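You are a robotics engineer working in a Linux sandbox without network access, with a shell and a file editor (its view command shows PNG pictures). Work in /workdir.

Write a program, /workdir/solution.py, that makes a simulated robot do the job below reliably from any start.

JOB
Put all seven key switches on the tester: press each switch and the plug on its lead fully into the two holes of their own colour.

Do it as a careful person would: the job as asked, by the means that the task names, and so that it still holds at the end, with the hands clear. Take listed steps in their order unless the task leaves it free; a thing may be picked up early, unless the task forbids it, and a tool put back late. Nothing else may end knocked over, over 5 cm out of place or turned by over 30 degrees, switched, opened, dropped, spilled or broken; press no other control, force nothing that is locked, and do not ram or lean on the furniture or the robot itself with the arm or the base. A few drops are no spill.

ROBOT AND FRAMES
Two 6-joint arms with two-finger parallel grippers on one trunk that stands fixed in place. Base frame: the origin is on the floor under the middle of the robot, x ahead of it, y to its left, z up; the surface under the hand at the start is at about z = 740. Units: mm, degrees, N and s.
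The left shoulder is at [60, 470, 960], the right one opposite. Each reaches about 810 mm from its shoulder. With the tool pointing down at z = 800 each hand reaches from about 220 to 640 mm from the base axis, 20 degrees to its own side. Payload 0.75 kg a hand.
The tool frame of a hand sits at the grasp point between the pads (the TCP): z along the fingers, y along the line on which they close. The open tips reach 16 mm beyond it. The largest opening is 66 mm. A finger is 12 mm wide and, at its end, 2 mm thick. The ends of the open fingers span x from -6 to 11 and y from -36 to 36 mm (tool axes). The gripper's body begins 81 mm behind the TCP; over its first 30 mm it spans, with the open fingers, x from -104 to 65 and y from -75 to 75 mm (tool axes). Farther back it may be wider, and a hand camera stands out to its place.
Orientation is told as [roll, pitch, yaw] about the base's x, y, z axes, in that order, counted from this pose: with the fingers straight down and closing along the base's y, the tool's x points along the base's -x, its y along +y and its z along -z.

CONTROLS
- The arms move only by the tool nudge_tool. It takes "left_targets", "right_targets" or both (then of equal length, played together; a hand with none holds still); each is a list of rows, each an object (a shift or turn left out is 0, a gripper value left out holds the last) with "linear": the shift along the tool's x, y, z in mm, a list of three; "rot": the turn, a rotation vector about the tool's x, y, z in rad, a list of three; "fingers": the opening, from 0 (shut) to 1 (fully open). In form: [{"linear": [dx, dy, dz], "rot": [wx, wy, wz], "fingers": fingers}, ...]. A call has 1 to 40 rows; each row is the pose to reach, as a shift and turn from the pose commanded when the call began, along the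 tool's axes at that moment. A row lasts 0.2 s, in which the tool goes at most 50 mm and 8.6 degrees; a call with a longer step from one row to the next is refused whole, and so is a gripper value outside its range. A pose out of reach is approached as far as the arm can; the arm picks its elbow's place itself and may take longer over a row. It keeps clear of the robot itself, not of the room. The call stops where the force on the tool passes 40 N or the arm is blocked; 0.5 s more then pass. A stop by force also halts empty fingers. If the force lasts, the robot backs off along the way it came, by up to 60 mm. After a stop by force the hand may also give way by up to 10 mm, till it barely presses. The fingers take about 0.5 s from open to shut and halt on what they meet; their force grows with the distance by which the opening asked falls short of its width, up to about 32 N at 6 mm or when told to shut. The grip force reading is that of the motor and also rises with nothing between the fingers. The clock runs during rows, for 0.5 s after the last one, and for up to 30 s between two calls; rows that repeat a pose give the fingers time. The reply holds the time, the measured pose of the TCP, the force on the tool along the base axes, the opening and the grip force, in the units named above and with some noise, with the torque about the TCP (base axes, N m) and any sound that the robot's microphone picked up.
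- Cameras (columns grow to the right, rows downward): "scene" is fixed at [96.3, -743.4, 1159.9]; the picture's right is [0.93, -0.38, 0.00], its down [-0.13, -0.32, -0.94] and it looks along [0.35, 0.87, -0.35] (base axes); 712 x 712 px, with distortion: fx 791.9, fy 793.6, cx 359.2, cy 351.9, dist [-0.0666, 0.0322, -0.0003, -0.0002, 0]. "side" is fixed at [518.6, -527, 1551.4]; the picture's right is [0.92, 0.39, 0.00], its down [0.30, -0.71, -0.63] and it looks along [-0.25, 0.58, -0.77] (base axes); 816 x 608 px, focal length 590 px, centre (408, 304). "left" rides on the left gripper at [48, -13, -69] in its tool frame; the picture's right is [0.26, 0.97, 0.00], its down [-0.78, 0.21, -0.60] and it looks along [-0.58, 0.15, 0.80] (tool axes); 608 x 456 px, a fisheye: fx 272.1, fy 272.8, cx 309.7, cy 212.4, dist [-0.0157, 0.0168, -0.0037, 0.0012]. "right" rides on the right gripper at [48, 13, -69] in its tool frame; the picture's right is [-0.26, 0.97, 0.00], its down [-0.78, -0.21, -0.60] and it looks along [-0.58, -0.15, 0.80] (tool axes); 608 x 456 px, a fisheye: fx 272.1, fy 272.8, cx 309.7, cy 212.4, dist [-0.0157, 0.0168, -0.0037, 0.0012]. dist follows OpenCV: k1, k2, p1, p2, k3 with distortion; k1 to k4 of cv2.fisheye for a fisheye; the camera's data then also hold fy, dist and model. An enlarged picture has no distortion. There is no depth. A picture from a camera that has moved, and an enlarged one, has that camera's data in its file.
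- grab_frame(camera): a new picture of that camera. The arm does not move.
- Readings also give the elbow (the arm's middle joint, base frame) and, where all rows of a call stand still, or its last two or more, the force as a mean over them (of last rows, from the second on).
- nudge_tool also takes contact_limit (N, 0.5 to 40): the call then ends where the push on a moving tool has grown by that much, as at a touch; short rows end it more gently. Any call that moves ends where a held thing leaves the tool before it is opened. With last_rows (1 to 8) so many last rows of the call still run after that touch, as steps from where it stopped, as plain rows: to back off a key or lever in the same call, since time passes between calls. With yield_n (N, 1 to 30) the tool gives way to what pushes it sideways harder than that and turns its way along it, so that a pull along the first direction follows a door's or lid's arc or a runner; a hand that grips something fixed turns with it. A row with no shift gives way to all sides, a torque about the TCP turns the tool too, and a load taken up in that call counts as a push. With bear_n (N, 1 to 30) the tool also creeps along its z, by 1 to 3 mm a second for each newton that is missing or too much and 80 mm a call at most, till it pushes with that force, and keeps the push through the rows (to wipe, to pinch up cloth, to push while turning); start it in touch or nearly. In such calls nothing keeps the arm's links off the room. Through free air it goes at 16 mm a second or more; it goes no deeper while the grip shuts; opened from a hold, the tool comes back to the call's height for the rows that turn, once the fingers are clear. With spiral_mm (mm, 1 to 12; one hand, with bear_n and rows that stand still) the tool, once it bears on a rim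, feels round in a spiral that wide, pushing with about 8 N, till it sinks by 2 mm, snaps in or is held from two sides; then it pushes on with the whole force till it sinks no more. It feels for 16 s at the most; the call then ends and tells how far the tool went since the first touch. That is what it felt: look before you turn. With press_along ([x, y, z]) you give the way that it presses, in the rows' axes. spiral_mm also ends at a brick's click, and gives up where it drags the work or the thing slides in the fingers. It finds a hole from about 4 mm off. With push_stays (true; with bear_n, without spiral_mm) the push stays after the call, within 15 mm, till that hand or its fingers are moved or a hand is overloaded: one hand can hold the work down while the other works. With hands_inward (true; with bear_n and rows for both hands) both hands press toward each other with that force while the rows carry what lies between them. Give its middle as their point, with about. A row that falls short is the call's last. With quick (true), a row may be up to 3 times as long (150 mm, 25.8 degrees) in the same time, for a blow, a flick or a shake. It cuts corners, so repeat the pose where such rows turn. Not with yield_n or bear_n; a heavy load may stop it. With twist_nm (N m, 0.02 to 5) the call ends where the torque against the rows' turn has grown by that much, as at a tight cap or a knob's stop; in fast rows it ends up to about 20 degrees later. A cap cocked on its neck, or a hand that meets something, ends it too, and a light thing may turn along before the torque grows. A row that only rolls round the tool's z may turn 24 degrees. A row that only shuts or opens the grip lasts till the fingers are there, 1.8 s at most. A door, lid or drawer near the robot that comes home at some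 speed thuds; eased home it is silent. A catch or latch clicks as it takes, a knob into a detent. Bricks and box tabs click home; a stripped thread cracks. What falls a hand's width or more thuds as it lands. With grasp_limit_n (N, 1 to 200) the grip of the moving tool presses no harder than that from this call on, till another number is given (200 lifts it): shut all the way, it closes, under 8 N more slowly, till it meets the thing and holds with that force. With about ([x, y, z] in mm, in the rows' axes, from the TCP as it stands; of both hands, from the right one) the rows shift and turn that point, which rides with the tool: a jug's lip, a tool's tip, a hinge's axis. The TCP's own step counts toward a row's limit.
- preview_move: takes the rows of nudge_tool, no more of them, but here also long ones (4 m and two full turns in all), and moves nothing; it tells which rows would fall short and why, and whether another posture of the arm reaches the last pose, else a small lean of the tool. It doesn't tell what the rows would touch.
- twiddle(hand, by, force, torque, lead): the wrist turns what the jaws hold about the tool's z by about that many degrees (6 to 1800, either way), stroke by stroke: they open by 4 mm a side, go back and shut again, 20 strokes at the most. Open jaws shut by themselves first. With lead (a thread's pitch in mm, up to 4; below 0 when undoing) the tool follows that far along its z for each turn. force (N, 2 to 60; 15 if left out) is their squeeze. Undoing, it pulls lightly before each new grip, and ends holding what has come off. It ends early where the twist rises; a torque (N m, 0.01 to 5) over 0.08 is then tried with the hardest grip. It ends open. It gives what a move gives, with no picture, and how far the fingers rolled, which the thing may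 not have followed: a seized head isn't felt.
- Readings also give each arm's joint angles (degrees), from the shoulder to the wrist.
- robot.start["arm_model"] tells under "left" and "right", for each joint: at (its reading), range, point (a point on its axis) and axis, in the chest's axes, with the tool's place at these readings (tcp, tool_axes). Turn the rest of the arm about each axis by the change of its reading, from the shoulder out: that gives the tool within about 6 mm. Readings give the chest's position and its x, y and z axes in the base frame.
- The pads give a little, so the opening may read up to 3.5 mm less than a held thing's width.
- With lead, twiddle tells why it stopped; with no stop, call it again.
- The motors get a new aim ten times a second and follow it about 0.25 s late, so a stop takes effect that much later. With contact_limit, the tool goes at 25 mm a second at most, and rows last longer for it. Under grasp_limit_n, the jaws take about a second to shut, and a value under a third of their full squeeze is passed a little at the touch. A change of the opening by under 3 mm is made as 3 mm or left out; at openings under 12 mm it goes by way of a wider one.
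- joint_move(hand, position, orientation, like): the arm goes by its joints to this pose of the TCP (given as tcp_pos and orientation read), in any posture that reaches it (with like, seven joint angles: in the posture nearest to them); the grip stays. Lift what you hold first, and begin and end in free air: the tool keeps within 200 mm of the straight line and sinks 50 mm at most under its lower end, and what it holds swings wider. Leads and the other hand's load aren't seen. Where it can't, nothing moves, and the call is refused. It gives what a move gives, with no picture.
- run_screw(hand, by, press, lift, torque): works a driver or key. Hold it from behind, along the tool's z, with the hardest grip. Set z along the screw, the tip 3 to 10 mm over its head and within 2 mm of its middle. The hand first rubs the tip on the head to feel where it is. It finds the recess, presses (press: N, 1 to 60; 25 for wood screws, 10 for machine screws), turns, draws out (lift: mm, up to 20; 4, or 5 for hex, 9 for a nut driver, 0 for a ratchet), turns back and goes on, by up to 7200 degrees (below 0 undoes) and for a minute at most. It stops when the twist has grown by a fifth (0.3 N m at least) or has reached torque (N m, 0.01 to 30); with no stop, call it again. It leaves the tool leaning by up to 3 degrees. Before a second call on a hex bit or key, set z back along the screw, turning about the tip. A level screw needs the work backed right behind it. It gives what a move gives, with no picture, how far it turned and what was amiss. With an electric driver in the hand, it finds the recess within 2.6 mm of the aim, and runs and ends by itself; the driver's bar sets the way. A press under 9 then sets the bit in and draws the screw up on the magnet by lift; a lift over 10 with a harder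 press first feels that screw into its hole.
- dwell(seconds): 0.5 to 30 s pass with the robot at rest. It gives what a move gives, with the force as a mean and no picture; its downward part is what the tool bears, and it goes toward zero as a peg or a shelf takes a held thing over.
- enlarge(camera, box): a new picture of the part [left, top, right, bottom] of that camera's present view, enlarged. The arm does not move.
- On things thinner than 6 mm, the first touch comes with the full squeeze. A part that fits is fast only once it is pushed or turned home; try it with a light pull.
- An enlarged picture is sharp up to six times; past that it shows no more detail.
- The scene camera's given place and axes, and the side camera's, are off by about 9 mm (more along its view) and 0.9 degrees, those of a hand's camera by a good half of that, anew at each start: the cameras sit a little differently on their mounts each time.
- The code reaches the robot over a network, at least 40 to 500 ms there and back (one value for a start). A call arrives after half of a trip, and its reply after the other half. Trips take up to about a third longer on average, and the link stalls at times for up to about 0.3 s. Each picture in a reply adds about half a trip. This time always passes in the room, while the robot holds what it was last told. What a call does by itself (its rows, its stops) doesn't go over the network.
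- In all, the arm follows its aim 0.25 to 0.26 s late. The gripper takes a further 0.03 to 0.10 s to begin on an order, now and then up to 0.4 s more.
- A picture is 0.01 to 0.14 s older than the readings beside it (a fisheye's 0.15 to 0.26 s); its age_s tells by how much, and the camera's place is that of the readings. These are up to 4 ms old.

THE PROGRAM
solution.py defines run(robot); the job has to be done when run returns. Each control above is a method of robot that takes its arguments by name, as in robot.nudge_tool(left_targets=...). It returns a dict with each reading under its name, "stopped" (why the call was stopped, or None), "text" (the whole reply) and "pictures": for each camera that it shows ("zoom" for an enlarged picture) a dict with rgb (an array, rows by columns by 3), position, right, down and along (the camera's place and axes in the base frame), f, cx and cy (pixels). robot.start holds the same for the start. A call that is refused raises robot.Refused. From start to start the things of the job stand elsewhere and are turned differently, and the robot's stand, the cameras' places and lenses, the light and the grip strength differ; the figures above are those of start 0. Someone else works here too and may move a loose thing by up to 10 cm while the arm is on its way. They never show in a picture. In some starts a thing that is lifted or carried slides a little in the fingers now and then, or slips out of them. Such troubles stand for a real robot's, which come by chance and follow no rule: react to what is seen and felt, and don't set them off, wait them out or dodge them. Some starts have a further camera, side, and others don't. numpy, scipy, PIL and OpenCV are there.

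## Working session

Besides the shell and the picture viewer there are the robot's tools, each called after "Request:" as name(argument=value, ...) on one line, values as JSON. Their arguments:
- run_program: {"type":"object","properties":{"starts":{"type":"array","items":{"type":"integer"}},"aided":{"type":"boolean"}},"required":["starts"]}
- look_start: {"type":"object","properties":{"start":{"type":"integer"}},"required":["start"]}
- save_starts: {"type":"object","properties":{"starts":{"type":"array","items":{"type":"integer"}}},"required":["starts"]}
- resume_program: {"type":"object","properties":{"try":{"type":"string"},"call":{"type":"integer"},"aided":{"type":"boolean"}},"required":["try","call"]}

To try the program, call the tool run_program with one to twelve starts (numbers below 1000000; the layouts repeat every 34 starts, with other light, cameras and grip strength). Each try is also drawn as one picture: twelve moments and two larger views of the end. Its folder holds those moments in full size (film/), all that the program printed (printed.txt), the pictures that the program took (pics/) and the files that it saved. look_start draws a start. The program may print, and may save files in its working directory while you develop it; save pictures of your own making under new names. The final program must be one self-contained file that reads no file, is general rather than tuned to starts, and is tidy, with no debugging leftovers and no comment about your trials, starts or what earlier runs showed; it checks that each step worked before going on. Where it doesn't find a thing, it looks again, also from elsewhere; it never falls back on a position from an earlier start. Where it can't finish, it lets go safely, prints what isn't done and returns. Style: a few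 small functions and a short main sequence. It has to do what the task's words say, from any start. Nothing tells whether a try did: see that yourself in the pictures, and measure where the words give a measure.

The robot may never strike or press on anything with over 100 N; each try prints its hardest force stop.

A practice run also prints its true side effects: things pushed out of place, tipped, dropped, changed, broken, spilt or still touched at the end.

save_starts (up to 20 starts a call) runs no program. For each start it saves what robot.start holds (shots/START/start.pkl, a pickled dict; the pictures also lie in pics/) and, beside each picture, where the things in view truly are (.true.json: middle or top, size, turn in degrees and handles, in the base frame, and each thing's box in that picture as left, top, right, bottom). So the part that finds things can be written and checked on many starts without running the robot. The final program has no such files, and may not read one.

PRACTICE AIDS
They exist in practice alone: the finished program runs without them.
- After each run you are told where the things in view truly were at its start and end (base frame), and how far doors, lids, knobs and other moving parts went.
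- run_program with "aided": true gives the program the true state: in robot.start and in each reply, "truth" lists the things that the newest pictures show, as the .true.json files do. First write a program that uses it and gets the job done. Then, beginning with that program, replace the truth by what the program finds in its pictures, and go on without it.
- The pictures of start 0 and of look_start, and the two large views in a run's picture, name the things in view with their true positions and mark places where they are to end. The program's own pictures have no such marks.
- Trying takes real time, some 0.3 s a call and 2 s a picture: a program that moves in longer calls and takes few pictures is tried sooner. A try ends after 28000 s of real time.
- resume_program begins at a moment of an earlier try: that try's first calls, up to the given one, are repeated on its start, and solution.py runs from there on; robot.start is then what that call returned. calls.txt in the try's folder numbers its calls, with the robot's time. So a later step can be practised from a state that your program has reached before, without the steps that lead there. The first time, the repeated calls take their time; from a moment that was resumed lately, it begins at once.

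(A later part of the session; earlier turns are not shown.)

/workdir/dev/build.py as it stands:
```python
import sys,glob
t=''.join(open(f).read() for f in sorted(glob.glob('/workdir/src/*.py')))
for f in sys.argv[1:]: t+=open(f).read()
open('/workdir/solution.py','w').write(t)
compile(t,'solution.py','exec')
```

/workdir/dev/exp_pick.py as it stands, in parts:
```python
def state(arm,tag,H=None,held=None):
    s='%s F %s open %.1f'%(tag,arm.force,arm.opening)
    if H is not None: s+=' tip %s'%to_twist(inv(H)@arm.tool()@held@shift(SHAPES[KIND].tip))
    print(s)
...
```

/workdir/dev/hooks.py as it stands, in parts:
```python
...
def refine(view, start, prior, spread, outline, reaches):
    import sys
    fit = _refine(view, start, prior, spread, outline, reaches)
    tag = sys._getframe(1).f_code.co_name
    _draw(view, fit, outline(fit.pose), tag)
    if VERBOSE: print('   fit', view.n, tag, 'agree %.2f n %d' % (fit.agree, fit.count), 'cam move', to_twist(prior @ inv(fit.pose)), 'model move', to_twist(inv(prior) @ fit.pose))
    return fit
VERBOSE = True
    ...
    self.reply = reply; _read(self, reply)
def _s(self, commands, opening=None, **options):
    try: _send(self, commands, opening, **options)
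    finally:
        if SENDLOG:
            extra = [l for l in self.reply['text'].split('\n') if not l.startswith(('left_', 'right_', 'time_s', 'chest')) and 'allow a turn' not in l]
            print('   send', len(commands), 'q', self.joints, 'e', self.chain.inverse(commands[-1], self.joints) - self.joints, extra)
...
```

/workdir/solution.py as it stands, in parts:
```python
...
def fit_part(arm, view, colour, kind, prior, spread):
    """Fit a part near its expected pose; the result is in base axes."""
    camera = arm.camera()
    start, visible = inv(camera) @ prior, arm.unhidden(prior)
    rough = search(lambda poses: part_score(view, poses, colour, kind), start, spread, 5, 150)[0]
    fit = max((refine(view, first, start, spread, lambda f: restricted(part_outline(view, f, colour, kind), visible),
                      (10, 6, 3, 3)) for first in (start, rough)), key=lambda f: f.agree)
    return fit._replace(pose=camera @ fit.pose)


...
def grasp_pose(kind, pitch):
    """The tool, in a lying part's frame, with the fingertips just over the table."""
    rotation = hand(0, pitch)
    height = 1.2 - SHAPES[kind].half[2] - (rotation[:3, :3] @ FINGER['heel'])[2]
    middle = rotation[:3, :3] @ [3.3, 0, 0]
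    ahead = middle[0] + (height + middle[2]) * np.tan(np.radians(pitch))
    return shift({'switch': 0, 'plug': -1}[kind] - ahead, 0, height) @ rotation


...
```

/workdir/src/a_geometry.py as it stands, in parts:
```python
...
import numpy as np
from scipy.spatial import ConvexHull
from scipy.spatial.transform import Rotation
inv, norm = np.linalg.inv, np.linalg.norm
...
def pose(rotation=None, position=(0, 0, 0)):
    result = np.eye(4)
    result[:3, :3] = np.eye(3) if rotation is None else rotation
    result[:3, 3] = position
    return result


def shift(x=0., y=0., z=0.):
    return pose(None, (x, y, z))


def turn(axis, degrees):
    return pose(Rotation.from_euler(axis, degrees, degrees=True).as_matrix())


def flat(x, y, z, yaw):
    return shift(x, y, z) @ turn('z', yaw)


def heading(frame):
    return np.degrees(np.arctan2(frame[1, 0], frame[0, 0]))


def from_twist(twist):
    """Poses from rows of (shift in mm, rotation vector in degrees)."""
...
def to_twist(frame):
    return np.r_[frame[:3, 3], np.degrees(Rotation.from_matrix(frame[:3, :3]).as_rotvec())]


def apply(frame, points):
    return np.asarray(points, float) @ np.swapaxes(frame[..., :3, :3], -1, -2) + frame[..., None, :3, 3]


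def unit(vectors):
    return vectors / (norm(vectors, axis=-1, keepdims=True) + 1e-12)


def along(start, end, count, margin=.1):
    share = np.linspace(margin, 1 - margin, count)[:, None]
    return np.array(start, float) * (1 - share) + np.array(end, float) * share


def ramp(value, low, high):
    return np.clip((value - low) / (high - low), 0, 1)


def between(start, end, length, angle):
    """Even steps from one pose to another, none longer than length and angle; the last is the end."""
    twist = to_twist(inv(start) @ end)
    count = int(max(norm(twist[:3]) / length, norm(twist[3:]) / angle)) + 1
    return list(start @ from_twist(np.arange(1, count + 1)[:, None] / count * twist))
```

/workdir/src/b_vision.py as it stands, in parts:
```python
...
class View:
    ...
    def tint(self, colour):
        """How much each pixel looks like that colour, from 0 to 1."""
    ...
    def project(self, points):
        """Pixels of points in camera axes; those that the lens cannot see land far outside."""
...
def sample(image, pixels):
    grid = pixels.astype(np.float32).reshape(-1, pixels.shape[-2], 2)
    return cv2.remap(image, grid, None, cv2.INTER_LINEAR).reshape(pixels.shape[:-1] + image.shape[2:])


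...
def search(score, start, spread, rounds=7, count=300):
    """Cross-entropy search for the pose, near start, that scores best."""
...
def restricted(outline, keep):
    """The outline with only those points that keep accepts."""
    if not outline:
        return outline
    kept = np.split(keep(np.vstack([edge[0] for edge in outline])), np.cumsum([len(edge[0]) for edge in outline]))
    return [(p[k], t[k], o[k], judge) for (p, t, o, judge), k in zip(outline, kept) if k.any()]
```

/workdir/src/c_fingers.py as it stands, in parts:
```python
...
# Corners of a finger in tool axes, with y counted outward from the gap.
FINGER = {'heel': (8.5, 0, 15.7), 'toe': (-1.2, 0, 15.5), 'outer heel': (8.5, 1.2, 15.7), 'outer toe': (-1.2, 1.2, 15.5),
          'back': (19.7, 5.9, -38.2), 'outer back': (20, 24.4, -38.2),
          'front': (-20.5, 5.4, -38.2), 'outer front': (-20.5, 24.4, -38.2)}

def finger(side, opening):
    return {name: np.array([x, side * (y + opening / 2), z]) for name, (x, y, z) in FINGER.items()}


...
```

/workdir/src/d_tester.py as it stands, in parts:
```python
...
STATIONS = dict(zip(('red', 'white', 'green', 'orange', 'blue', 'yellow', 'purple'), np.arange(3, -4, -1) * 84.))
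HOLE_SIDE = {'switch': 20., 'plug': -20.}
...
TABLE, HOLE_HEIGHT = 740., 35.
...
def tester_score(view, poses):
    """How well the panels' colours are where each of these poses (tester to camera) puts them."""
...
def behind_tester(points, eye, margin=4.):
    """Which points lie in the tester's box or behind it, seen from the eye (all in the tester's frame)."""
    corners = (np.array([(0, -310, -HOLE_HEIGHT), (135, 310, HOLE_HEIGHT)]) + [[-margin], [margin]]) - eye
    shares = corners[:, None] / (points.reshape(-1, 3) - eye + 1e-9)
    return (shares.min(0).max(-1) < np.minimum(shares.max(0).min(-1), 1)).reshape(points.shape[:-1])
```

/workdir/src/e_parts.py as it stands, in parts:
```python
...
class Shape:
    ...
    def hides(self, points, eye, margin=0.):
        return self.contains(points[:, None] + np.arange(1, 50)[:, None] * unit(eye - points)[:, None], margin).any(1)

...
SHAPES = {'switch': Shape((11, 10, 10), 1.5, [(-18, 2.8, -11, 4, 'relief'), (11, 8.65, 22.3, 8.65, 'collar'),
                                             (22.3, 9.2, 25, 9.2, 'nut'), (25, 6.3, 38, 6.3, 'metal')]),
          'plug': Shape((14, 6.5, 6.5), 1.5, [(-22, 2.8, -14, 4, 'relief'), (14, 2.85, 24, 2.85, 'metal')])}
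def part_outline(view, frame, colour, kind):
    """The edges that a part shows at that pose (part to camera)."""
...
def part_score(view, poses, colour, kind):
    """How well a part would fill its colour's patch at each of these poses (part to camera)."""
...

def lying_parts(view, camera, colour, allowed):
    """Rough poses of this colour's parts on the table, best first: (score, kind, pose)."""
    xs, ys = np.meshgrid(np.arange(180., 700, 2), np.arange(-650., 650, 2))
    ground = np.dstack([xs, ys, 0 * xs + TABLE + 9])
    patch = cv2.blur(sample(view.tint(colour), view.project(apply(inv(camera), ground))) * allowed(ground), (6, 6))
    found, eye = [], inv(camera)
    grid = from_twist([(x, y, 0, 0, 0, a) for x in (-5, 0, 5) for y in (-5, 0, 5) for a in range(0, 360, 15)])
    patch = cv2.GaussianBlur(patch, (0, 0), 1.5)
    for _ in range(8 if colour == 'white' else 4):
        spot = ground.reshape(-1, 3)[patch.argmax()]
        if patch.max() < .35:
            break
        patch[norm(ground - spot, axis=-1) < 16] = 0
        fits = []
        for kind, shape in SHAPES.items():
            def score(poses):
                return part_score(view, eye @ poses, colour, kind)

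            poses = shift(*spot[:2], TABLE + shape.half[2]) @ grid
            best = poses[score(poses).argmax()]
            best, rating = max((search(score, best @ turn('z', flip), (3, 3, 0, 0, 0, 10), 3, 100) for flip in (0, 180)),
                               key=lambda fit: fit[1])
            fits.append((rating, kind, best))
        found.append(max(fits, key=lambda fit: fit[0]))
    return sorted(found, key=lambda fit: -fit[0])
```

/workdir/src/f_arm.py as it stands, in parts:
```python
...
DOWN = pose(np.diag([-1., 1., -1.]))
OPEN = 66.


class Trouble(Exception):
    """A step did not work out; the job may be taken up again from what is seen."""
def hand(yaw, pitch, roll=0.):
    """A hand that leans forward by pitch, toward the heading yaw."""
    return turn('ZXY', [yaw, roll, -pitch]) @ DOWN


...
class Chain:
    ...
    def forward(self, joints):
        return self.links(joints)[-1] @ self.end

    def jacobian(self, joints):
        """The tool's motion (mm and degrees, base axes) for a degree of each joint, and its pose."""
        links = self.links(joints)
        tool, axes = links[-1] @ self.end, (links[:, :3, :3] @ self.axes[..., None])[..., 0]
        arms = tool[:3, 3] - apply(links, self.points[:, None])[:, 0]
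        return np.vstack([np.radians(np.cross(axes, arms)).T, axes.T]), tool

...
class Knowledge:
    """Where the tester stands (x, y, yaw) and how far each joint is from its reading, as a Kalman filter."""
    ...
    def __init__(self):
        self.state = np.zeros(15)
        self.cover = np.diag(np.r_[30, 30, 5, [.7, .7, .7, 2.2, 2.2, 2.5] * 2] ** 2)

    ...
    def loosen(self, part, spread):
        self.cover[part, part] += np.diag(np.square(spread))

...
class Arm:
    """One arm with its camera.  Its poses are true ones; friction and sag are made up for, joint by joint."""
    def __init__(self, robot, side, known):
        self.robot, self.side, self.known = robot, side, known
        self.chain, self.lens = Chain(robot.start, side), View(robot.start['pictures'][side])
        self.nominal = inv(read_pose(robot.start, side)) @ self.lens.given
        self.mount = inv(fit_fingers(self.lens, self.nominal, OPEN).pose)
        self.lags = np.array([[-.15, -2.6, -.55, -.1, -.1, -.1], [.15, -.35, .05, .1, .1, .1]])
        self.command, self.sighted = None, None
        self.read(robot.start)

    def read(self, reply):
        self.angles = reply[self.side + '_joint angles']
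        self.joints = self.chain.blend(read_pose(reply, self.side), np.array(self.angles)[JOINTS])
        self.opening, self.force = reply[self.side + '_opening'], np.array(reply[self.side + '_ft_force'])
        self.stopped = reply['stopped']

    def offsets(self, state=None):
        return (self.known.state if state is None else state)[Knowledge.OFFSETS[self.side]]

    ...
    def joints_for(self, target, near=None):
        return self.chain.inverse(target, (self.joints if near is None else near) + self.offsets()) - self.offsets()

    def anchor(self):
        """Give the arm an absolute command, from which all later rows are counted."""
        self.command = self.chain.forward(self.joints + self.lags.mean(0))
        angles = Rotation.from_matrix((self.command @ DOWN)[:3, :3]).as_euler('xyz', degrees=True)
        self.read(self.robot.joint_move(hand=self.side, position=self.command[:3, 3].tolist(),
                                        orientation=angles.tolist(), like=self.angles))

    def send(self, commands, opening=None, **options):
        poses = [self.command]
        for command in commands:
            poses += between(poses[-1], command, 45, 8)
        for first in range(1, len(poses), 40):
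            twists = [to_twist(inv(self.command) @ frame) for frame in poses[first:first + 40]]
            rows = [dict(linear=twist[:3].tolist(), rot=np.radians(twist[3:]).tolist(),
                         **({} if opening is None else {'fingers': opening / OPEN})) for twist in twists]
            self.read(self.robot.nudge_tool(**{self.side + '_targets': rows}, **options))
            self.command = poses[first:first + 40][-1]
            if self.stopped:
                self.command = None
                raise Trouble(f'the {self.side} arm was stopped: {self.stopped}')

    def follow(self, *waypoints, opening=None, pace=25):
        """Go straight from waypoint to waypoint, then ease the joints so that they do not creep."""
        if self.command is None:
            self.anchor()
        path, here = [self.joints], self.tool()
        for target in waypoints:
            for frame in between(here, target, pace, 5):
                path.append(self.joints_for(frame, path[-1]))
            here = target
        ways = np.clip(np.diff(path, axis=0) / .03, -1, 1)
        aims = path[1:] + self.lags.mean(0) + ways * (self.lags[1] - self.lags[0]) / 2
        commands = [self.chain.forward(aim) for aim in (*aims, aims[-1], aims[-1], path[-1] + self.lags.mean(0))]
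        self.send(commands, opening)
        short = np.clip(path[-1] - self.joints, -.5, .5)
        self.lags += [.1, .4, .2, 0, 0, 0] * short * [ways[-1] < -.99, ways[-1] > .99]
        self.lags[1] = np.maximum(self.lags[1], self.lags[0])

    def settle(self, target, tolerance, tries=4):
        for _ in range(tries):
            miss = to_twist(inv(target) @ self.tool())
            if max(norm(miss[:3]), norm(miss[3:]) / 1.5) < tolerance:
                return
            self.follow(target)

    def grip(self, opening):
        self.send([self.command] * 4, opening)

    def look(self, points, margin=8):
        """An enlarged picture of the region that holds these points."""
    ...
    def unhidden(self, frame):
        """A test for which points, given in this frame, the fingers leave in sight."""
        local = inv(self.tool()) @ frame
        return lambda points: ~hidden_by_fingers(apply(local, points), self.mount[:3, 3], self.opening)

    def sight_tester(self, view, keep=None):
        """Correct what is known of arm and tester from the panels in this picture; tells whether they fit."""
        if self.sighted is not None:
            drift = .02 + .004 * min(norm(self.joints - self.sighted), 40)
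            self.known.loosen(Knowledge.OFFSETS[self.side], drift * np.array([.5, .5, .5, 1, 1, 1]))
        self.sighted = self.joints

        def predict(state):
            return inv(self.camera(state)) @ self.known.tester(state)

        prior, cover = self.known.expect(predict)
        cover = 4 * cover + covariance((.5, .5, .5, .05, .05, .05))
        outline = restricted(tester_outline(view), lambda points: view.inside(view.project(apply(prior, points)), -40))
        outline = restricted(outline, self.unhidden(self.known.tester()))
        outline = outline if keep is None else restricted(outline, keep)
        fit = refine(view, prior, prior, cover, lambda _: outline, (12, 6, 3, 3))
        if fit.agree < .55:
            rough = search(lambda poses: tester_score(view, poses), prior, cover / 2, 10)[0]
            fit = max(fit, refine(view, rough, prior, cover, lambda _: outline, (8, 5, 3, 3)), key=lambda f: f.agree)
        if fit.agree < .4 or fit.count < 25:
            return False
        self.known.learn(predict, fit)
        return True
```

View /workdir/tmp/a.png

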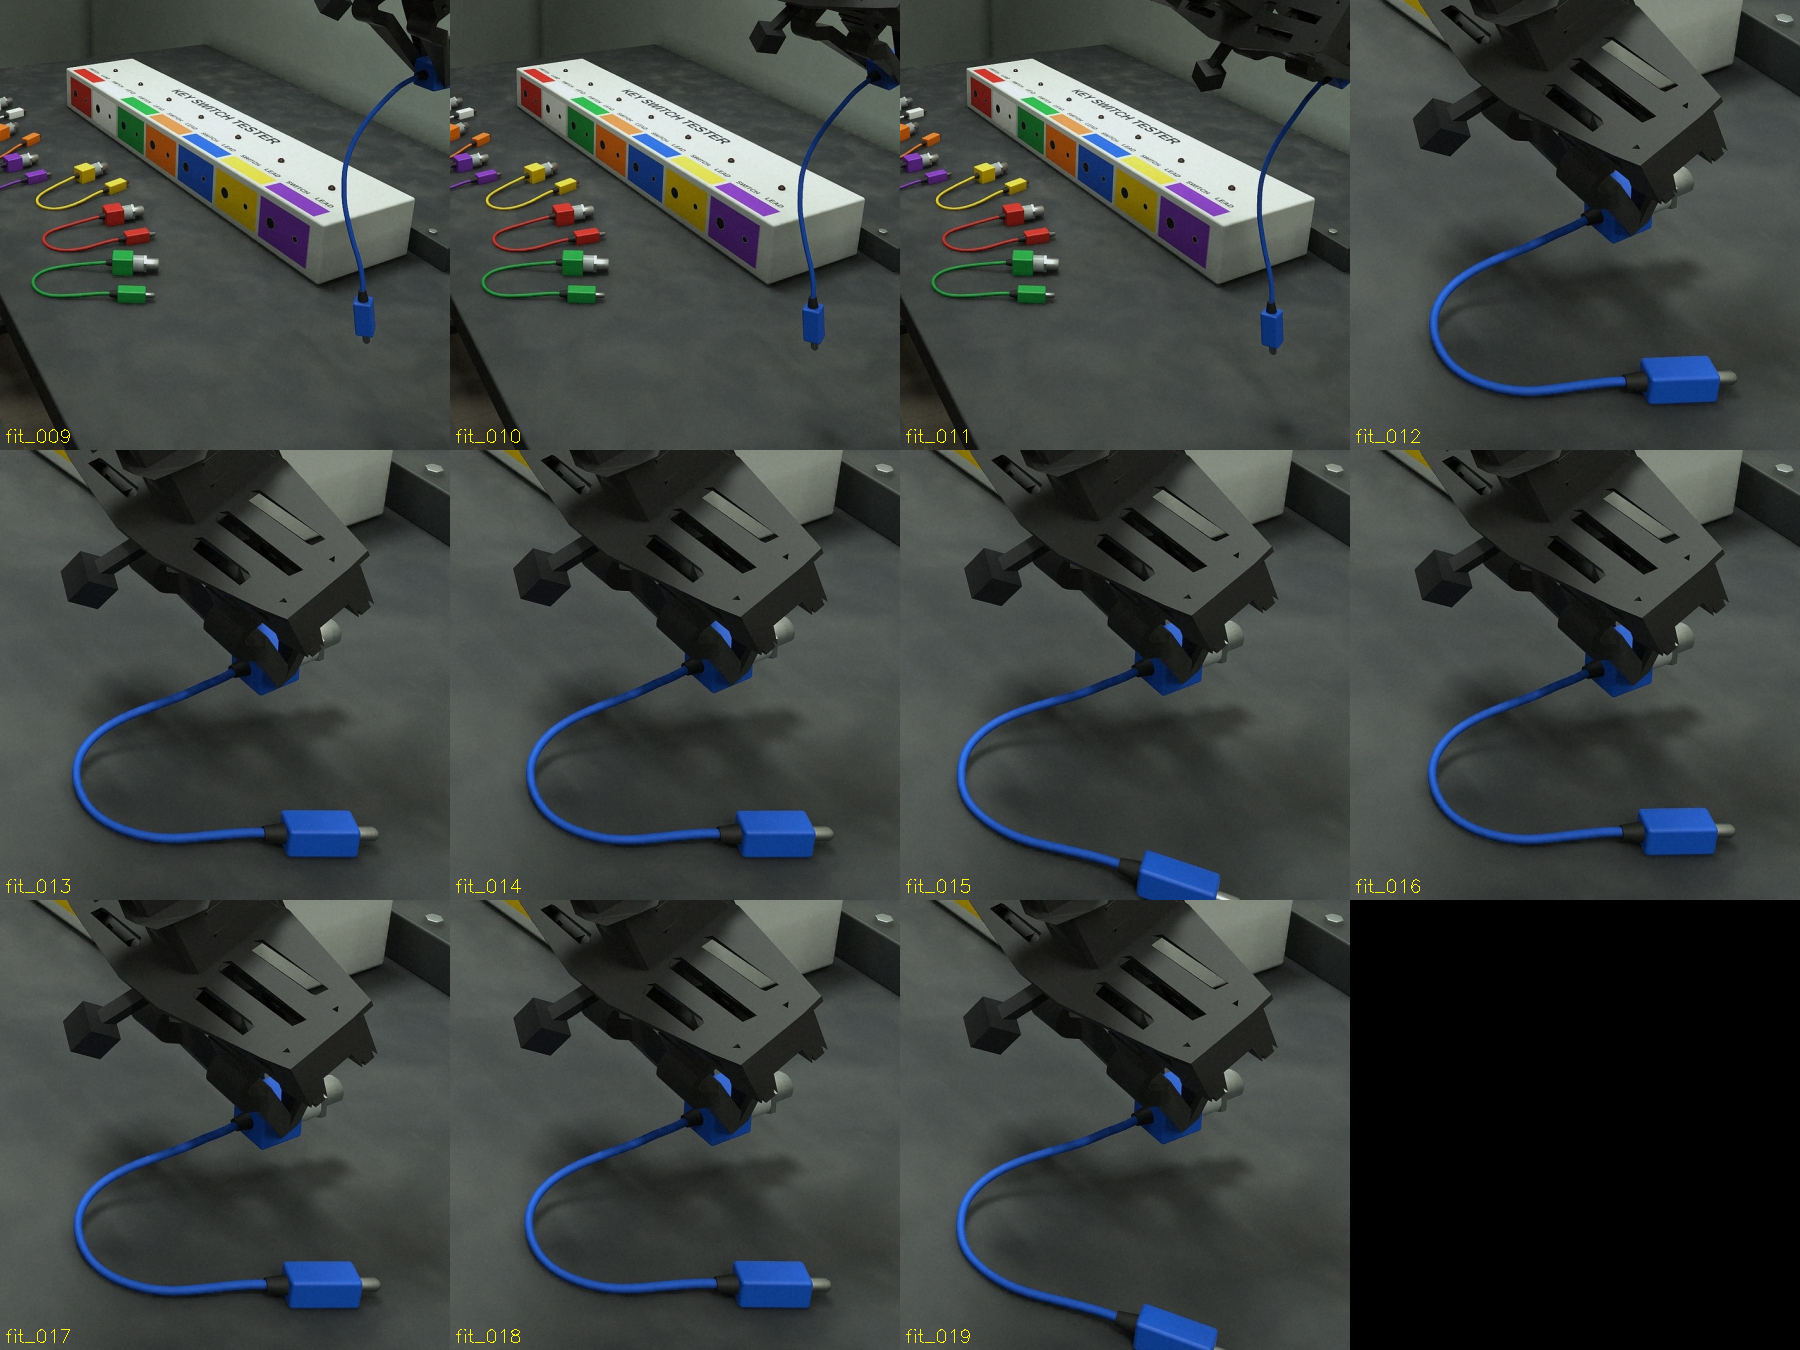

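```bash
cd /workdir; python3 - <<'EOF'
s=open('src/f_arm.py').read()
s=s.replace("OPEN = 66.\n","OPEN, WRIST, STRETCH = 66., 200., 606.\nSTIFFNESS = np.array([2.8, 7., 7.3, 1.27, 3.5, .6])\n")
s=s.replace("""        self.stopped = reply['stopped']
""","""        self.stopped, self.snapped = reply['stopped'], 'snap' in reply['text']
""")
s=s.replace("""    def anchor(self):
""","""    def wrist(self, tools):
        return tools[..., :3, 3] - WRIST * tools[..., :3, 2] - self.chain.points[1]

    def strain(self, tools):
        \"\"\"How near each pose is to a stretched arm, a straight wrist or a joint's stop; over 1 is too near.\"\"\"
        wrist = self.wrist(tools)
        reach, out = norm(wrist, axis=-1), unit(wrist * [1, 1, 0])
        slope = (np.arcsin(wrist[..., 2] / reach) - np.arccos(np.minimum(reach / STRETCH, 1)))[..., None]
        down = (tools[..., :3, 2] * (out * np.sin(slope) - [0, 0, 1] * np.cos(slope))).sum(-1)
        aside = np.abs(np.cross(out, tools[..., :3, 2])[..., 2])
        bend = np.degrees(np.where(down > 0, np.hypot(down, aside), aside + down))
        twist = np.degrees(np.arccos(np.clip(np.cross(out, tools[..., :3, 1])[..., 2], -1, 1)))
        return np.max([(reach - 485) / 100, (32 - bend) / 22, (twist - 90) / 55, (140 - wrist[..., 0]) / 70], 0)

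    def drawn_in(self, tool, reach=590):
        wrist = self.wrist(tool)
        spare = np.sqrt(max(reach ** 2 - wrist[2] ** 2, 0)) - norm(wrist[:2])
        return shift(*unit(wrist[:2]) * min(spare, 0)) @ tool

    def anchor(self):
""")
a=s.index("    def follow(");b=s.index("    def settle(")
s=s[:a]+'''    def follow(self, *waypoints, opening=None, pace=25):
        """Go straight from waypoint to waypoint, then ease the joints so that they do not creep."""
        path, here = [self.joints], self.tool()
        for target in waypoints:
            for frame in between(here, target, pace, 5):
                path.append(self.joints_for(self.drawn_in(frame), path[-1]))
            here = target
        ways = np.clip(np.diff(path, axis=0) / .03, -1, 1)
        aims = path[1:] + self.lags.mean(0) + ways * (self.lags[1] - self.lags[0]) / 2
        self.send([*aims, aims[-1], aims[-1], path[-1] + self.lags.mean(0)], opening)
        short = np.clip(path[-1] - self.joints, -.5, .5)
        self.lags += [.1, .4, .2, 0, 0, 0] * short * [ways[-1] < -.99, ways[-1] > .99]
        self.lags[1] = np.maximum(self.lags[1], self.lags[0])

    def press(self, target, point, force):
        """Head for the target with the joints wound up so far that they exert this force at the point."""
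        joints = self.joints_for(target)
        slopes, tool = self.chain.jacobian(joints + self.offsets())
        torques = (np.degrees(slopes[:3]).T @ force + slopes[3:].T @ np.cross(point - tool[:3, 3], force)) / 1000
        way = np.clip((joints - self.joints) / .1, -1, 1)
        self.ease(joints + self.lags.mean(0) + way * (self.lags[1] - self.lags[0]) / 2 + torques / STIFFNESS)

    def ease(self, aim=None):
        \"\"\"Take the joints' aims slowly to these, or else to where the arm bears on nothing.\"\"\"
        aim = self.joints + self.lags.mean(0) if aim is None else aim
        self.send([*np.linspace(aim if self.aim is None else self.aim, aim, 5)[1:], aim, aim])

'''+s[b:]
a=s.index("    def anchor(");b=s.index("    def follow(")
s=s[:a]+'''    def anchor(self):
        """Give the arm an absolute command, from which all later rows are counted."""
        aim = self.joints + self.lags.mean(0)
        command = self.chain.forward(aim)
        angles = Rotation.from_matrix((command @ DOWN)[:3, :3]).as_euler('xyz', degrees=True)
        self.read(self.robot.joint_move(hand=self.side, position=command[:3, 3].tolist(),
                                        orientation=angles.tolist(), like=self.angles))
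        self.aim = aim

    def send(self, aims, opening=None):
        """Play these aims of the joints, a row each."""
        if self.aim is None:
            self.anchor()
        poses = [self.chain.forward(self.aim)]
        for aim in aims:
            poses += between(poses[-1], self.chain.forward(aim), 45, 8)
        self.aim = None
        for first in range(1, len(poses), 40):
            twists = [to_twist(inv(poses[first - 1]) @ frame) for frame in poses[first:first + 40]]
            rows = [dict(linear=twist[:3].tolist(), rot=np.radians(twist[3:]).tolist(),
                         **({} if opening is None else {'fingers': opening / OPEN})) for twist in twists]
            self.read(self.robot.nudge_tool(**{self.side + '_targets': rows}))
            if self.stopped:
                raise Trouble(f'the {self.side} arm was stopped: {self.stopped}')
        self.aim = aims[-1]

'''+s[b:]
s=s.replace("self.command, self.sighted = None, None","self.aim, self.sighted = None, None")
s=s.replace("        self.send([self.command] * 4, opening)","        self.send([self.joints + self.lags.mean(0)] * 4, opening)")
a=s.index("    def settle(");b=s.index("    def grip(")
s=s[:a]+s[b:]
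open('src/f_arm.py','w').write(s)
EOF
cat > src/g_job.py <<'EOF'


# ---------------------------------------------------------------- looking

def block(frame, xs, ys, zs):
    return apply(frame, [(x, y, z) for x in xs for y in ys for z in zs])


def level(frame):
    return flat(*frame[:3, 3], heading(frame))


def seat(known, colour, kind):
    """Where a part is when it is home."""
    return known.tester() @ shift(-SHAPES[kind].seat, STATIONS[colour] + HOLE_SIDE[kind], 0)


def lookout(arm, back, out, height, pitch):
    """A hand's pose over the table: so far before the tester's face and so far out to the arm's own side."""
    tester, y = arm.known.tester(), out * np.sign(arm.chain.points[1, 1])
    x = tester[0, 3] - (y - tester[1, 3]) * tester[1, 0] - back
    return shift(x, y, TABLE + height) @ hand(0, pitch)


def find_tester(arm):
    """Search the table for the tester, from one place after another."""
    grid = np.array([(x, y, yaw) for x in range(340, 660, 8) for y in range(-260, 260, 10) for yaw in range(-18, 19, 3)])
    poses = shift(z=TABLE + HOLE_HEIGHT) @ from_twist(np.insert(grid, [2, 2, 2], 0, axis=1))
    for out, pitch in ((130, 38), (200, 45), (130, 30)):
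        arm.follow(shift(300, out * np.sign(arm.chain.points[1, 1]), 1030) @ hand(0, pitch), opening=OPEN)
        view = arm.look(block(shift(0, arm.tool()[1, 3], TABLE), (400, 600), (-300, 300), (0, 70)))
        if arm.known.cover[0, 0] < 100 and arm.sight_tester(view, least=120):
            return
        arm.known.state[:3] = grid[tester_score(view, inv(arm.camera()) @ poses).argmax()]
        arm.known.loosen(slice(0, 3), (30, 30, 5))
        if arm.sight_tester(view, least=120):
            return
    raise Trouble('the tester was not found')


def fit_part(arm, view, colour, kind, prior, spread):
    """Fit a part near its expected pose; the result is in base axes."""
    camera = arm.camera()
    start, visible = inv(camera) @ prior, arm.unhidden(prior)
    rough = search(lambda poses: part_score(view, poses, colour, kind), start, spread, 6, 200)[0]
    fit = max((refine(view, first, start, spread, lambda f: restricted(part_outline(view, f, colour, kind), visible),
                      (10, 6, 3, 3)) for first in (start, rough)), key=lambda f: f.agree)
    return fit._replace(pose=camera @ fit.pose)


def spot_parts(arm, region, colours):
    """Candidates (colour, score, kind, pose) for the parts that lie in this region of the table."""
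    view = arm.look(region)
    arm.known.loosen(slice(0, 3), (.5, .5, .1))
    arm.sight_tester(view)
    back, camera = inv(arm.known.tester()), arm.camera()
    xs, ys = (np.arange(low - 20, high + 20, 2) for low, high in zip(region.min(0)[:2], region.max(0)[:2]))
    ground = np.dstack(np.meshgrid(xs, ys, TABLE + 9.))
    free = ~behind_tester(apply(back, ground), (back @ camera)[:3, 3])
    return [(colour, *found) for colour in colours for found in lying_parts(view, camera, colour, ground, free)]


def choose_parts(candidates, known, seated):
    """The likeliest pose of each loose part.  The white ones come last, since other parts have pale noses."""
    parts = {key: seat(known, *key) for key in seated}
    for colour, score, kind, frame in sorted(candidates, key=lambda found: (found[0] == 'white', -found[1])):
        taken = [block(other, (0, 15, 30) if name[1] == 'switch' else (0,), (0,), (0,))
                 for name, other in parts.items() if colour in (name[0], 'white')]
        if score > .85 and (colour, kind) not in parts and all(norm(p - frame[:3, 3], axis=1).min() > 14 for p in taken):
            parts[colour, kind] = frame
    return {key: frame for key, frame in parts.items() if key not in seated}


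def survey(arms, seated):
    """Where the loose parts lie.  Where one is missing, the arms look again from other places."""
    wanted = {(colour, kind) for colour in STATIONS for kind in SHAPES} - seated
    candidates, parts = [], {}
    for ahead, aside, height in ((0, 0, 320), (70, 40, 280), (-30, -40, 260)):
        for arm in arms:
            for back, out, depth in ((230, 140, 10), (170, 400, 110)):
                target = lookout(arm, back - ahead, out + aside, height, 12)
                arm.follow(target, opening=OPEN, pace=35)
                region = block(shift(target[0, 3] + back, target[1, 3], TABLE), (-290, depth), (-165, 165), (0,))
                candidates += spot_parts(arm, region, {colour for colour, _ in wanted - set(parts)})
        parts = choose_parts(candidates, arms[0].known, seated)
        if set(parts) == wanted:
            break
    return parts


# ---------------------------------------------------------------- planning

PITCHES, ROLLS = np.arange(5, 41, 5), np.arange(-25, 26, 5)
MATE = {'switch': 'plug', 'plug': 'switch'}
MATE_SIDE = {'switch': -1, 'plug': 1}
Move = namedtuple('Move', 'cost arm colour kind pitch goal')


def grasp(kind, pitch):
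    """The tool, in a lying part's frame, with the fingertips just over the table."""
    rotation = hand(0, pitch)
    height = {'switch': 2.5, 'plug': 1.2}[kind] - SHAPES[kind].half[2] - (rotation[:3, :3] @ FINGER['heel'])[2]
    middle = rotation[:3, :3] @ [3.3, 0, 0]
    ahead = middle[0] + (height + middle[2]) * np.tan(np.radians(pitch))
    return shift({'switch': -1, 'plug': -4}[kind] - ahead, 0, height) @ rotation


def jaws(kind):
    return 2 * SHAPES[kind].half[1] + 16


def hand_points(opening):
    """Points on the fingers' edges and on the gripper's underside, in tool axes."""
    edges = [along(at[tip], at[root], 7, 0) for at in (finger(-1, opening), finger(1, opening))
             for tip, root in (('outer toe', 'outer front'), ('outer heel', 'outer back'))]
    return np.vstack(edges + [block(np.eye(4), np.linspace(-104, 65, 7), (-75, 0, 75), (-81,))])


def effort(arm, kind, frames):
    """How hard it is to hold a part in each of these frames at each pitch; over 1 cannot be done."""
    tools = frames[..., None, :, :] @ np.array([grasp(kind, pitch) for pitch in PITCHES])
    points = apply(inv(arm.known.tester()) @ tools, hand_points(jaws(kind)))
    hits = ((points > (-2, -313, -100)) & (points < (135, 313, HOLE_HEIGHT + 3))).all(-1).any(-1)
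    return np.maximum(arm.strain(tools), 0) + 2 * hits


def seating(arm, colour, kind):
    """For each pitch, the effort of holding a part in its seat, and the seat at the best roll."""
    frames = seat(arm.known, colour, kind) @ turn_each('x', ROLLS)
    efforts = effort(arm, kind, frames)
    best = (efforts + .012 * np.abs(ROLLS)[:, None]).argmin(0)
    return efforts[best, np.arange(len(PITCHES))], frames[best]


def direct_move(arms, colour, kind, frame):
    """The easiest way to take a part from where it lies to its seat."""
    moves = []
    for arm in arms:
        efforts, goals = seating(arm, colour, kind)
        costs = np.maximum(efforts, effort(arm, kind, level(frame)))
        moves += [Move(cost, arm, colour, kind, pitch, goal) for cost, pitch, goal in zip(costs, PITCHES, goals)]
    return min(moves, key=lambda move: move.cost + .008 * abs(move.pitch - 22))


def footprint(ends):
    """Points (x, y) along a switch, its lead and its plug, given one or both of the ends' poses by kind."""
    kind, first = next(iter(ends.items()))
    second = ends.get(MATE[kind], first @ shift(y=52 * MATE_SIDE[kind]))
    corners = np.vstack([block(first, (-20, -125), (0,), (0,)), block(second, (-125, -20), (0,), (0,))])
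    share = np.linspace(0, 1, 15)[:, None]
    lead = np.hstack([(1 - share) ** 3, 3 * share * (1 - share) ** 2, 3 * share ** 2 * (1 - share), share ** 3]) @ corners
    bodies = [block(frame, np.linspace(-10, SHAPES[name].tip, 5), (0,), (0,))
              for name, frame in ((kind, first), (MATE[kind], second))]
    return np.vstack([lead, *bodies])[:, :2]


def footprints(parts):
    return {colour: footprint({kind: frame for (c, kind), frame in parts.items() if c == colour})
            for colour in {colour for colour, _ in parts}}


def lane(known, colour):
    """Points (x, y) over the piece of table on which a station's plug and lead come to lie."""
    return block(seat(known, colour, 'switch'), np.linspace(-110, 20, 10), np.linspace(-85, 0, 7), (0,))[:, :2]


def gap(points, others):
    """For each set of points, how near it comes to the others."""
    return cKDTree(others).query(points, distance_upper_bound=80)[0].min(-1).clip(max=80)


def places(known, kind, bounds):
    """Poses in which a part can be laid on the table with its lead and mate, and their footprints."""
    grid = [(x, y, TABLE + SHAPES[kind].half[2], 0, 0, yaw) for x in np.arange(bounds[0, 0] + 60, 620, 20)
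            for y in np.arange(*bounds[:, 1], 20) for yaw in range(-40, 41, 20)]
    frames = from_twist(grid)
    points = apply(frames, np.pad(footprint({kind: np.eye(4)}), ((0, 0), (0, 1))))
    local = apply(inv(known.tester()), points)
    fits = ((points[..., :2] > bounds[0]) & (points[..., :2] < bounds[1])).all((1, 2))
    fits &= ((local[..., 0] < -25) | (np.abs(local[..., 1]) > 350)).all(1) & (local[..., 0] < 90).all(1)
    return frames[fits], points[fits, :, :2]


def side_move(arms, parts, seated, bounds, colour, reserved, depth=0):
    """The best way to lay a set down off the reserved points, or first to shift a set that is in the way."""
    known, prints = arms[0].known, footprints(parts)
    earlier = [other for other in list(STATIONS)[:list(STATIONS).index(colour)] if other in prints]
    fixed = np.vstack([reserved, *footprints({key: seat(known, *key) for key in seated}).values()])
    best = Move(np.inf, *[None] * 5), None
    for kind in [kind for kind in SHAPES if (colour, kind) in parts]:
        frames, points = places(known, kind, bounds)
        efforts = {arm: effort(arm, kind, frames) for arm in arms}
        onward = np.min([np.maximum(efforts[arm], seating(arm, colour, kind)[0]).min(1) for arm in arms], 0)
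        gaps = np.array([gap(points, prints[other]) for other in prints if other != colour] + [gap(points, fixed)])
        costs = 3 * (gaps[:-1] < 28).sum(0) + 100 * (gaps[-1] < 28) + .6 * ramp(-gaps.min(0), -55, -28)
        costs += np.where(onward > .95, 1.5 if earlier else 10, .4 * onward) + 1.5 * (kind == 'plug')
        costs += np.any([gap(points, lane(known, other)) < 22 for other in earlier], 0)
        costs += .6 * bool(earlier) * ramp(-np.abs(points[..., 1]).min(1), -140, -70) + .3 * np.abs(frames[:, 1, 0])
        for arm in arms:
            hard = np.maximum(efforts[arm], effort(arm, kind, level(parts[colour, kind])))
            total = costs[:, None] + np.where(hard > 1, 100 * hard, .5 * hard) + .004 * np.abs(PITCHES - 20)
            spot, pitch = np.unravel_index(total.argmin(), total.shape)
            if total.min() < best[0].cost:
                best = Move(total.min(), arm, colour, kind, PITCHES[pitch], frames[spot]), points[spot]
    if best[0].cost > 100:
        raise Trouble(f'there is no way to shift the {colour} set')
    blocking = [other for other in prints if other != colour and gap(best[1], prints[other]) < 28]
    if blocking and depth < 3:
        return side_move(arms, parts, seated, bounds, blocking[0], np.vstack([reserved, best[1]]), depth + 1)
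    return best[0]


# ---------------------------------------------------------------- handling

def pick(arm, colour, kind, frame, pitch):
    """Take a part off the table; returns its pose in the tool."""
    hold, shape, spread = grasp(kind, pitch), SHAPES[kind], (6, 6, 3, 12, 8, 8)
    route = [shift(z=130) @ level(frame) @ hold]
    for height in (60, 24):
        arm.follow(*route, shift(z=height) @ level(frame) @ hold, opening=jaws(kind))
        view = arm.look(block(frame, (-26, shape.tip + 8), (-20, 20), (-12, 14)))
        fit = fit_part(arm, view, colour, kind, frame, spread)
        if fit.agree < .5:
            raise Trouble(f'the {colour} {kind} is not where it was')
        frame, route, spread = fit.pose, [], (3, 3, 2, 8, 5, 4)
    target = level(frame) @ hold
    arm.follow(shift(z=5) @ target)
    for _ in range(4):
        arm.follow(target)
        if norm(arm.tool()[:3, 3] - target[:3, 3]) < 1.5:
            break
    held = inv(arm.tool()) @ frame
    arm.grip(0)
    if not -4 < arm.opening - 2 * shape.half[1] < 1:
        raise Trouble(f'the {colour} {kind} was not gripped')
    return shift(*held[:3, 3] * [1, 0, 1]) @ pose(inv(hold)[:3, :3])


def aloft(arm, frame, held):
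    """The tool's pose for a part carried high: nose up where that helps the arm to reach."""
    tools = frame @ turn_each('y', (0, -10, -20, -30)) @ inv(held)
    return arm.drawn_in(tools[np.argmin(np.maximum(norm(arm.wrist(tools), axis=1), 560))], 580)


def carry(arm, kind, held, end):
    """Lift a part till its mate hangs free, and come down so that the mate lies down beside it."""
    def over(frame, steps, roll):
        base = flat(*frame[:2, 3], TABLE, heading(frame))
        return [aloft(arm, base @ shift(x, y * MATE_SIDE[kind], z) @ turn('x', roll), held) for x, y, z in steps]

    start, roll = arm.tool() @ held, to_twist(inv(level(end)) @ end)[3]
    arm.follow(shift(z=35) @ arm.tool(), *over(start, [(0, 15, 110), (25, 30, 190), (10, 30, 290)], 0), pace=20)
    arm.follow(*over(end, [(20, 25, 290), (60, 25, 270), (60, 25, 255)], roll), pace=20)
    arm.follow(*over(end, [(60, 25, 205), (0, 10, 145)], roll), shift(z=TABLE + 75 - end[2, 3]) @ end @ shift(-10) @ inv(held),
               shift(z=6) @ end @ inv(held), pace=12)


def let_go(arm):
    """Unload the arm, open the fingers a little and rise."""
    arm.ease()
    arm.grip(min(arm.opening + 12, OPEN))
    arm.follow(shift(-8, 0, 40) @ arm.tool(), shift(-25, 0, 110) @ arm.tool(), pace=15)


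def lay_down(arm, held, frame):
    for _ in range(2):
        arm.follow(frame @ inv(held), pace=5)
    let_go(arm)


def sight_held(arm, colour, kind, held, spread):
    """Look at the held part and the tester together; returns the part's pose in the tool."""
    home, shape = seat(arm.known, colour, kind) @ shift(SHAPES[kind].seat), SHAPES[kind]
    view = arm.look(np.vstack([block(home, (0,), (-70, 70), (-30, 40)), block(arm.tool() @ held, (-22, 12), (-14, 14), (-14, 14))]))
    fit = fit_part(arm, view, colour, kind, arm.tool() @ held, spread)
    if fit.agree < .5:
        raise Trouble(f'the {colour} {kind} is not seen in the fingers')
    held = inv(arm.tool()) @ fit.pose
    back, eye = inv(fit.pose) @ arm.known.tester(), (inv(fit.pose) @ arm.camera())[:3, 3]
    arm.known.loosen(slice(0, 3), (.5, .5, .1))
    if not arm.sight_tester(view, lambda points: ~shape.hides(apply(back, points), eye, 1)):
        raise Trouble('the tester is not where it was')
    return held


def insert(arm, colour, kind, held, roll):
    """Feel the held part into its hole and press it home."""
    shape, bias = SHAPES[kind], np.zeros(2)
    length = shape.tip - shape.seat

    def at(depth, side=0., height=0.):
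        return seat(arm.known, colour, kind) @ shift(depth - length, side, height) @ turn('x', roll) @ inv(held)

    def tip():
        return (inv(seat(arm.known, colour, kind) @ shift(shape.seat)) @ arm.tool() @ held @ shift(shape.tip))[:3, 3]

    def in_hole(depth):
        return tip()[0] > depth and norm(tip()[1:]) < 1.8

    arm.follow(at(-13))
    held = sight_held(arm, colour, kind, held, (3, .7, 3, 1.5, 8, 2))
    for attempt in range(24):
        arm.follow(at(-5, *bias))
        if attempt % 4 == 0:
            held = sight_held(arm, colour, kind, held, (1.5, .5, 1.5, .7, 4, .7))
        arm.follow(at(1.5, *bias), pace=1.5)
        bias = np.clip(bias - .35 * tip()[1:], -3, 3)
        for depth, least in ((4, -1.5), (7, .8)):
            if in_hole(least):
                arm.follow(at(depth, *bias), pace=1)
        for force in (6, 11, 16, 20, 24, 28):
            if not in_hole(1.8) or tip()[0] > length + 5 or norm(arm.force) > 33:
                break
            arm.press(at(min(tip()[0] + 3, length)), (arm.tool() @ held)[:3, 3], force * arm.known.tester()[:3, 0])
            if arm.snapped:
                return
        if tip()[0] > length - 1.5:
            return
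    raise Trouble(f'the {colour} {kind} did not go in')


def fit(move, frame, tethered):
    """Take a part to its hole and press it home."""
    arm, kind = move.arm, move.kind
    before = move.goal @ shift(SHAPES[kind].seat - SHAPES[kind].tip - 13)
    held = pick(arm, move.colour, kind, frame, move.pitch)
    if tethered:
        arm.follow(shift(-5, 0, 30) @ arm.tool(), shift(-12) @ before @ inv(held), pace=12)
    else:
        carry(arm, kind, held, before)
    insert(arm, move.colour, kind, held, to_twist(inv(level(move.goal)) @ move.goal)[3])
    let_go(arm)


def relay(move, frame):
    held = pick(move.arm, move.colour, move.kind, frame, move.pitch)
    carry(move.arm, move.kind, held, move.goal)
    lay_down(move.arm, held, move.goal)


def withdraw(arm):
    arm.follow(shift(z=max(0, 930 - arm.tool()[2, 3])) @ arm.tool(), lookout(arm, 170, 400, 320, 12), opening=OPEN, pace=35)
EOF
python3 - <<'EOF'
s=open('/workdir/src/a_geometry.py').read()
s=s.replace("from scipy.spatial import ConvexHull","from scipy.spatial import ConvexHull, cKDTree")
s=s.replace("def flat(x","def turn_each(axis, angles):\n    return np.array([turn(axis, angle) for angle in angles])\n\n\ndef flat(x")
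open('/workdir/src/a_geometry.py','w').write(s)
s=open('/workdir/src/e_parts.py').read()
a=s.index("def lying_parts");b=s.index("    found, eye")
s=s[:a]+'''def lying_parts(view, camera, colour, ground, free):
    """Rough poses of this colour's parts on the free points of a 2 mm grid, best first: (score, kind, pose)."""
    patch = cv2.blur(sample(view.tint(colour), view.project(apply(inv(camera), ground))) * free, (6, 6))
'''+s[b:]
open('/workdir/src/e_parts.py','w').write(s)
s=open('/workdir/src/f_arm.py').read()
s=s.replace("def sight_tester(self, view, keep=None):","def sight_tester(self, view, keep=None, least=25):").replace("fit.count < 25","fit.count < least")
s=s.replace("self.state = np.zeros(15)\n","self.state = np.r_[480., np.zeros(14)]\n")
open('/workdir/src/f_arm.py','w').write(s)
s=open('/workdir/dev/hooks.py').read()
s=s[:s.index('def _s(self')]+'Arm.read = _r\n'
open('/workdir/dev/hooks.py','w').write(s)
EOF
cat > dev/exp5.py <<'EOF'

def run(robot):
    global VERBOSE; VERBOSE=False
    t=_tm.time()
    known=Knowledge(); arms=[Arm(robot,s,known) for s in ('left','right')]
    for arm in arms: withdraw(arm)
    for arm in arms:
        find_tester(arm); withdraw(arm)
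    print(known.state,_tm.time()-t,_tm.process_time())
    global choose_parts,lying_parts
    _c=choose_parts; _l=lying_parts; log=[]
    def lying_parts(view,camera,colour,ground,free):
        if not log or log[-1][0] is not view: log.append((view,camera,ground,free))
        return _l(view,camera,colour,ground,free)
    parts=survey(arms,set())
    print(len(parts),'parts',len(log),'views',_tm.time()-t,_tm.process_time())
    _pk.dump(dict(views=[(v.rgb.astype(np.uint8),v.focal,v.centre,c,g[[0,-1],[0,-1]]) for v,c,g,f in log],parts=parts,state=known.state,chains=[a.chain.__dict__ for a in arms]),open('log.pkl','wb'))
EOF
python3 dev/build.py dev/hooks.py dev/exp5.py; python3 -c "
import numpy as np
print(np.dstack(np.meshgrid(np.arange(3),np.arange(4),9.)).shape)"
```

```text
(4, 3, 3)
```

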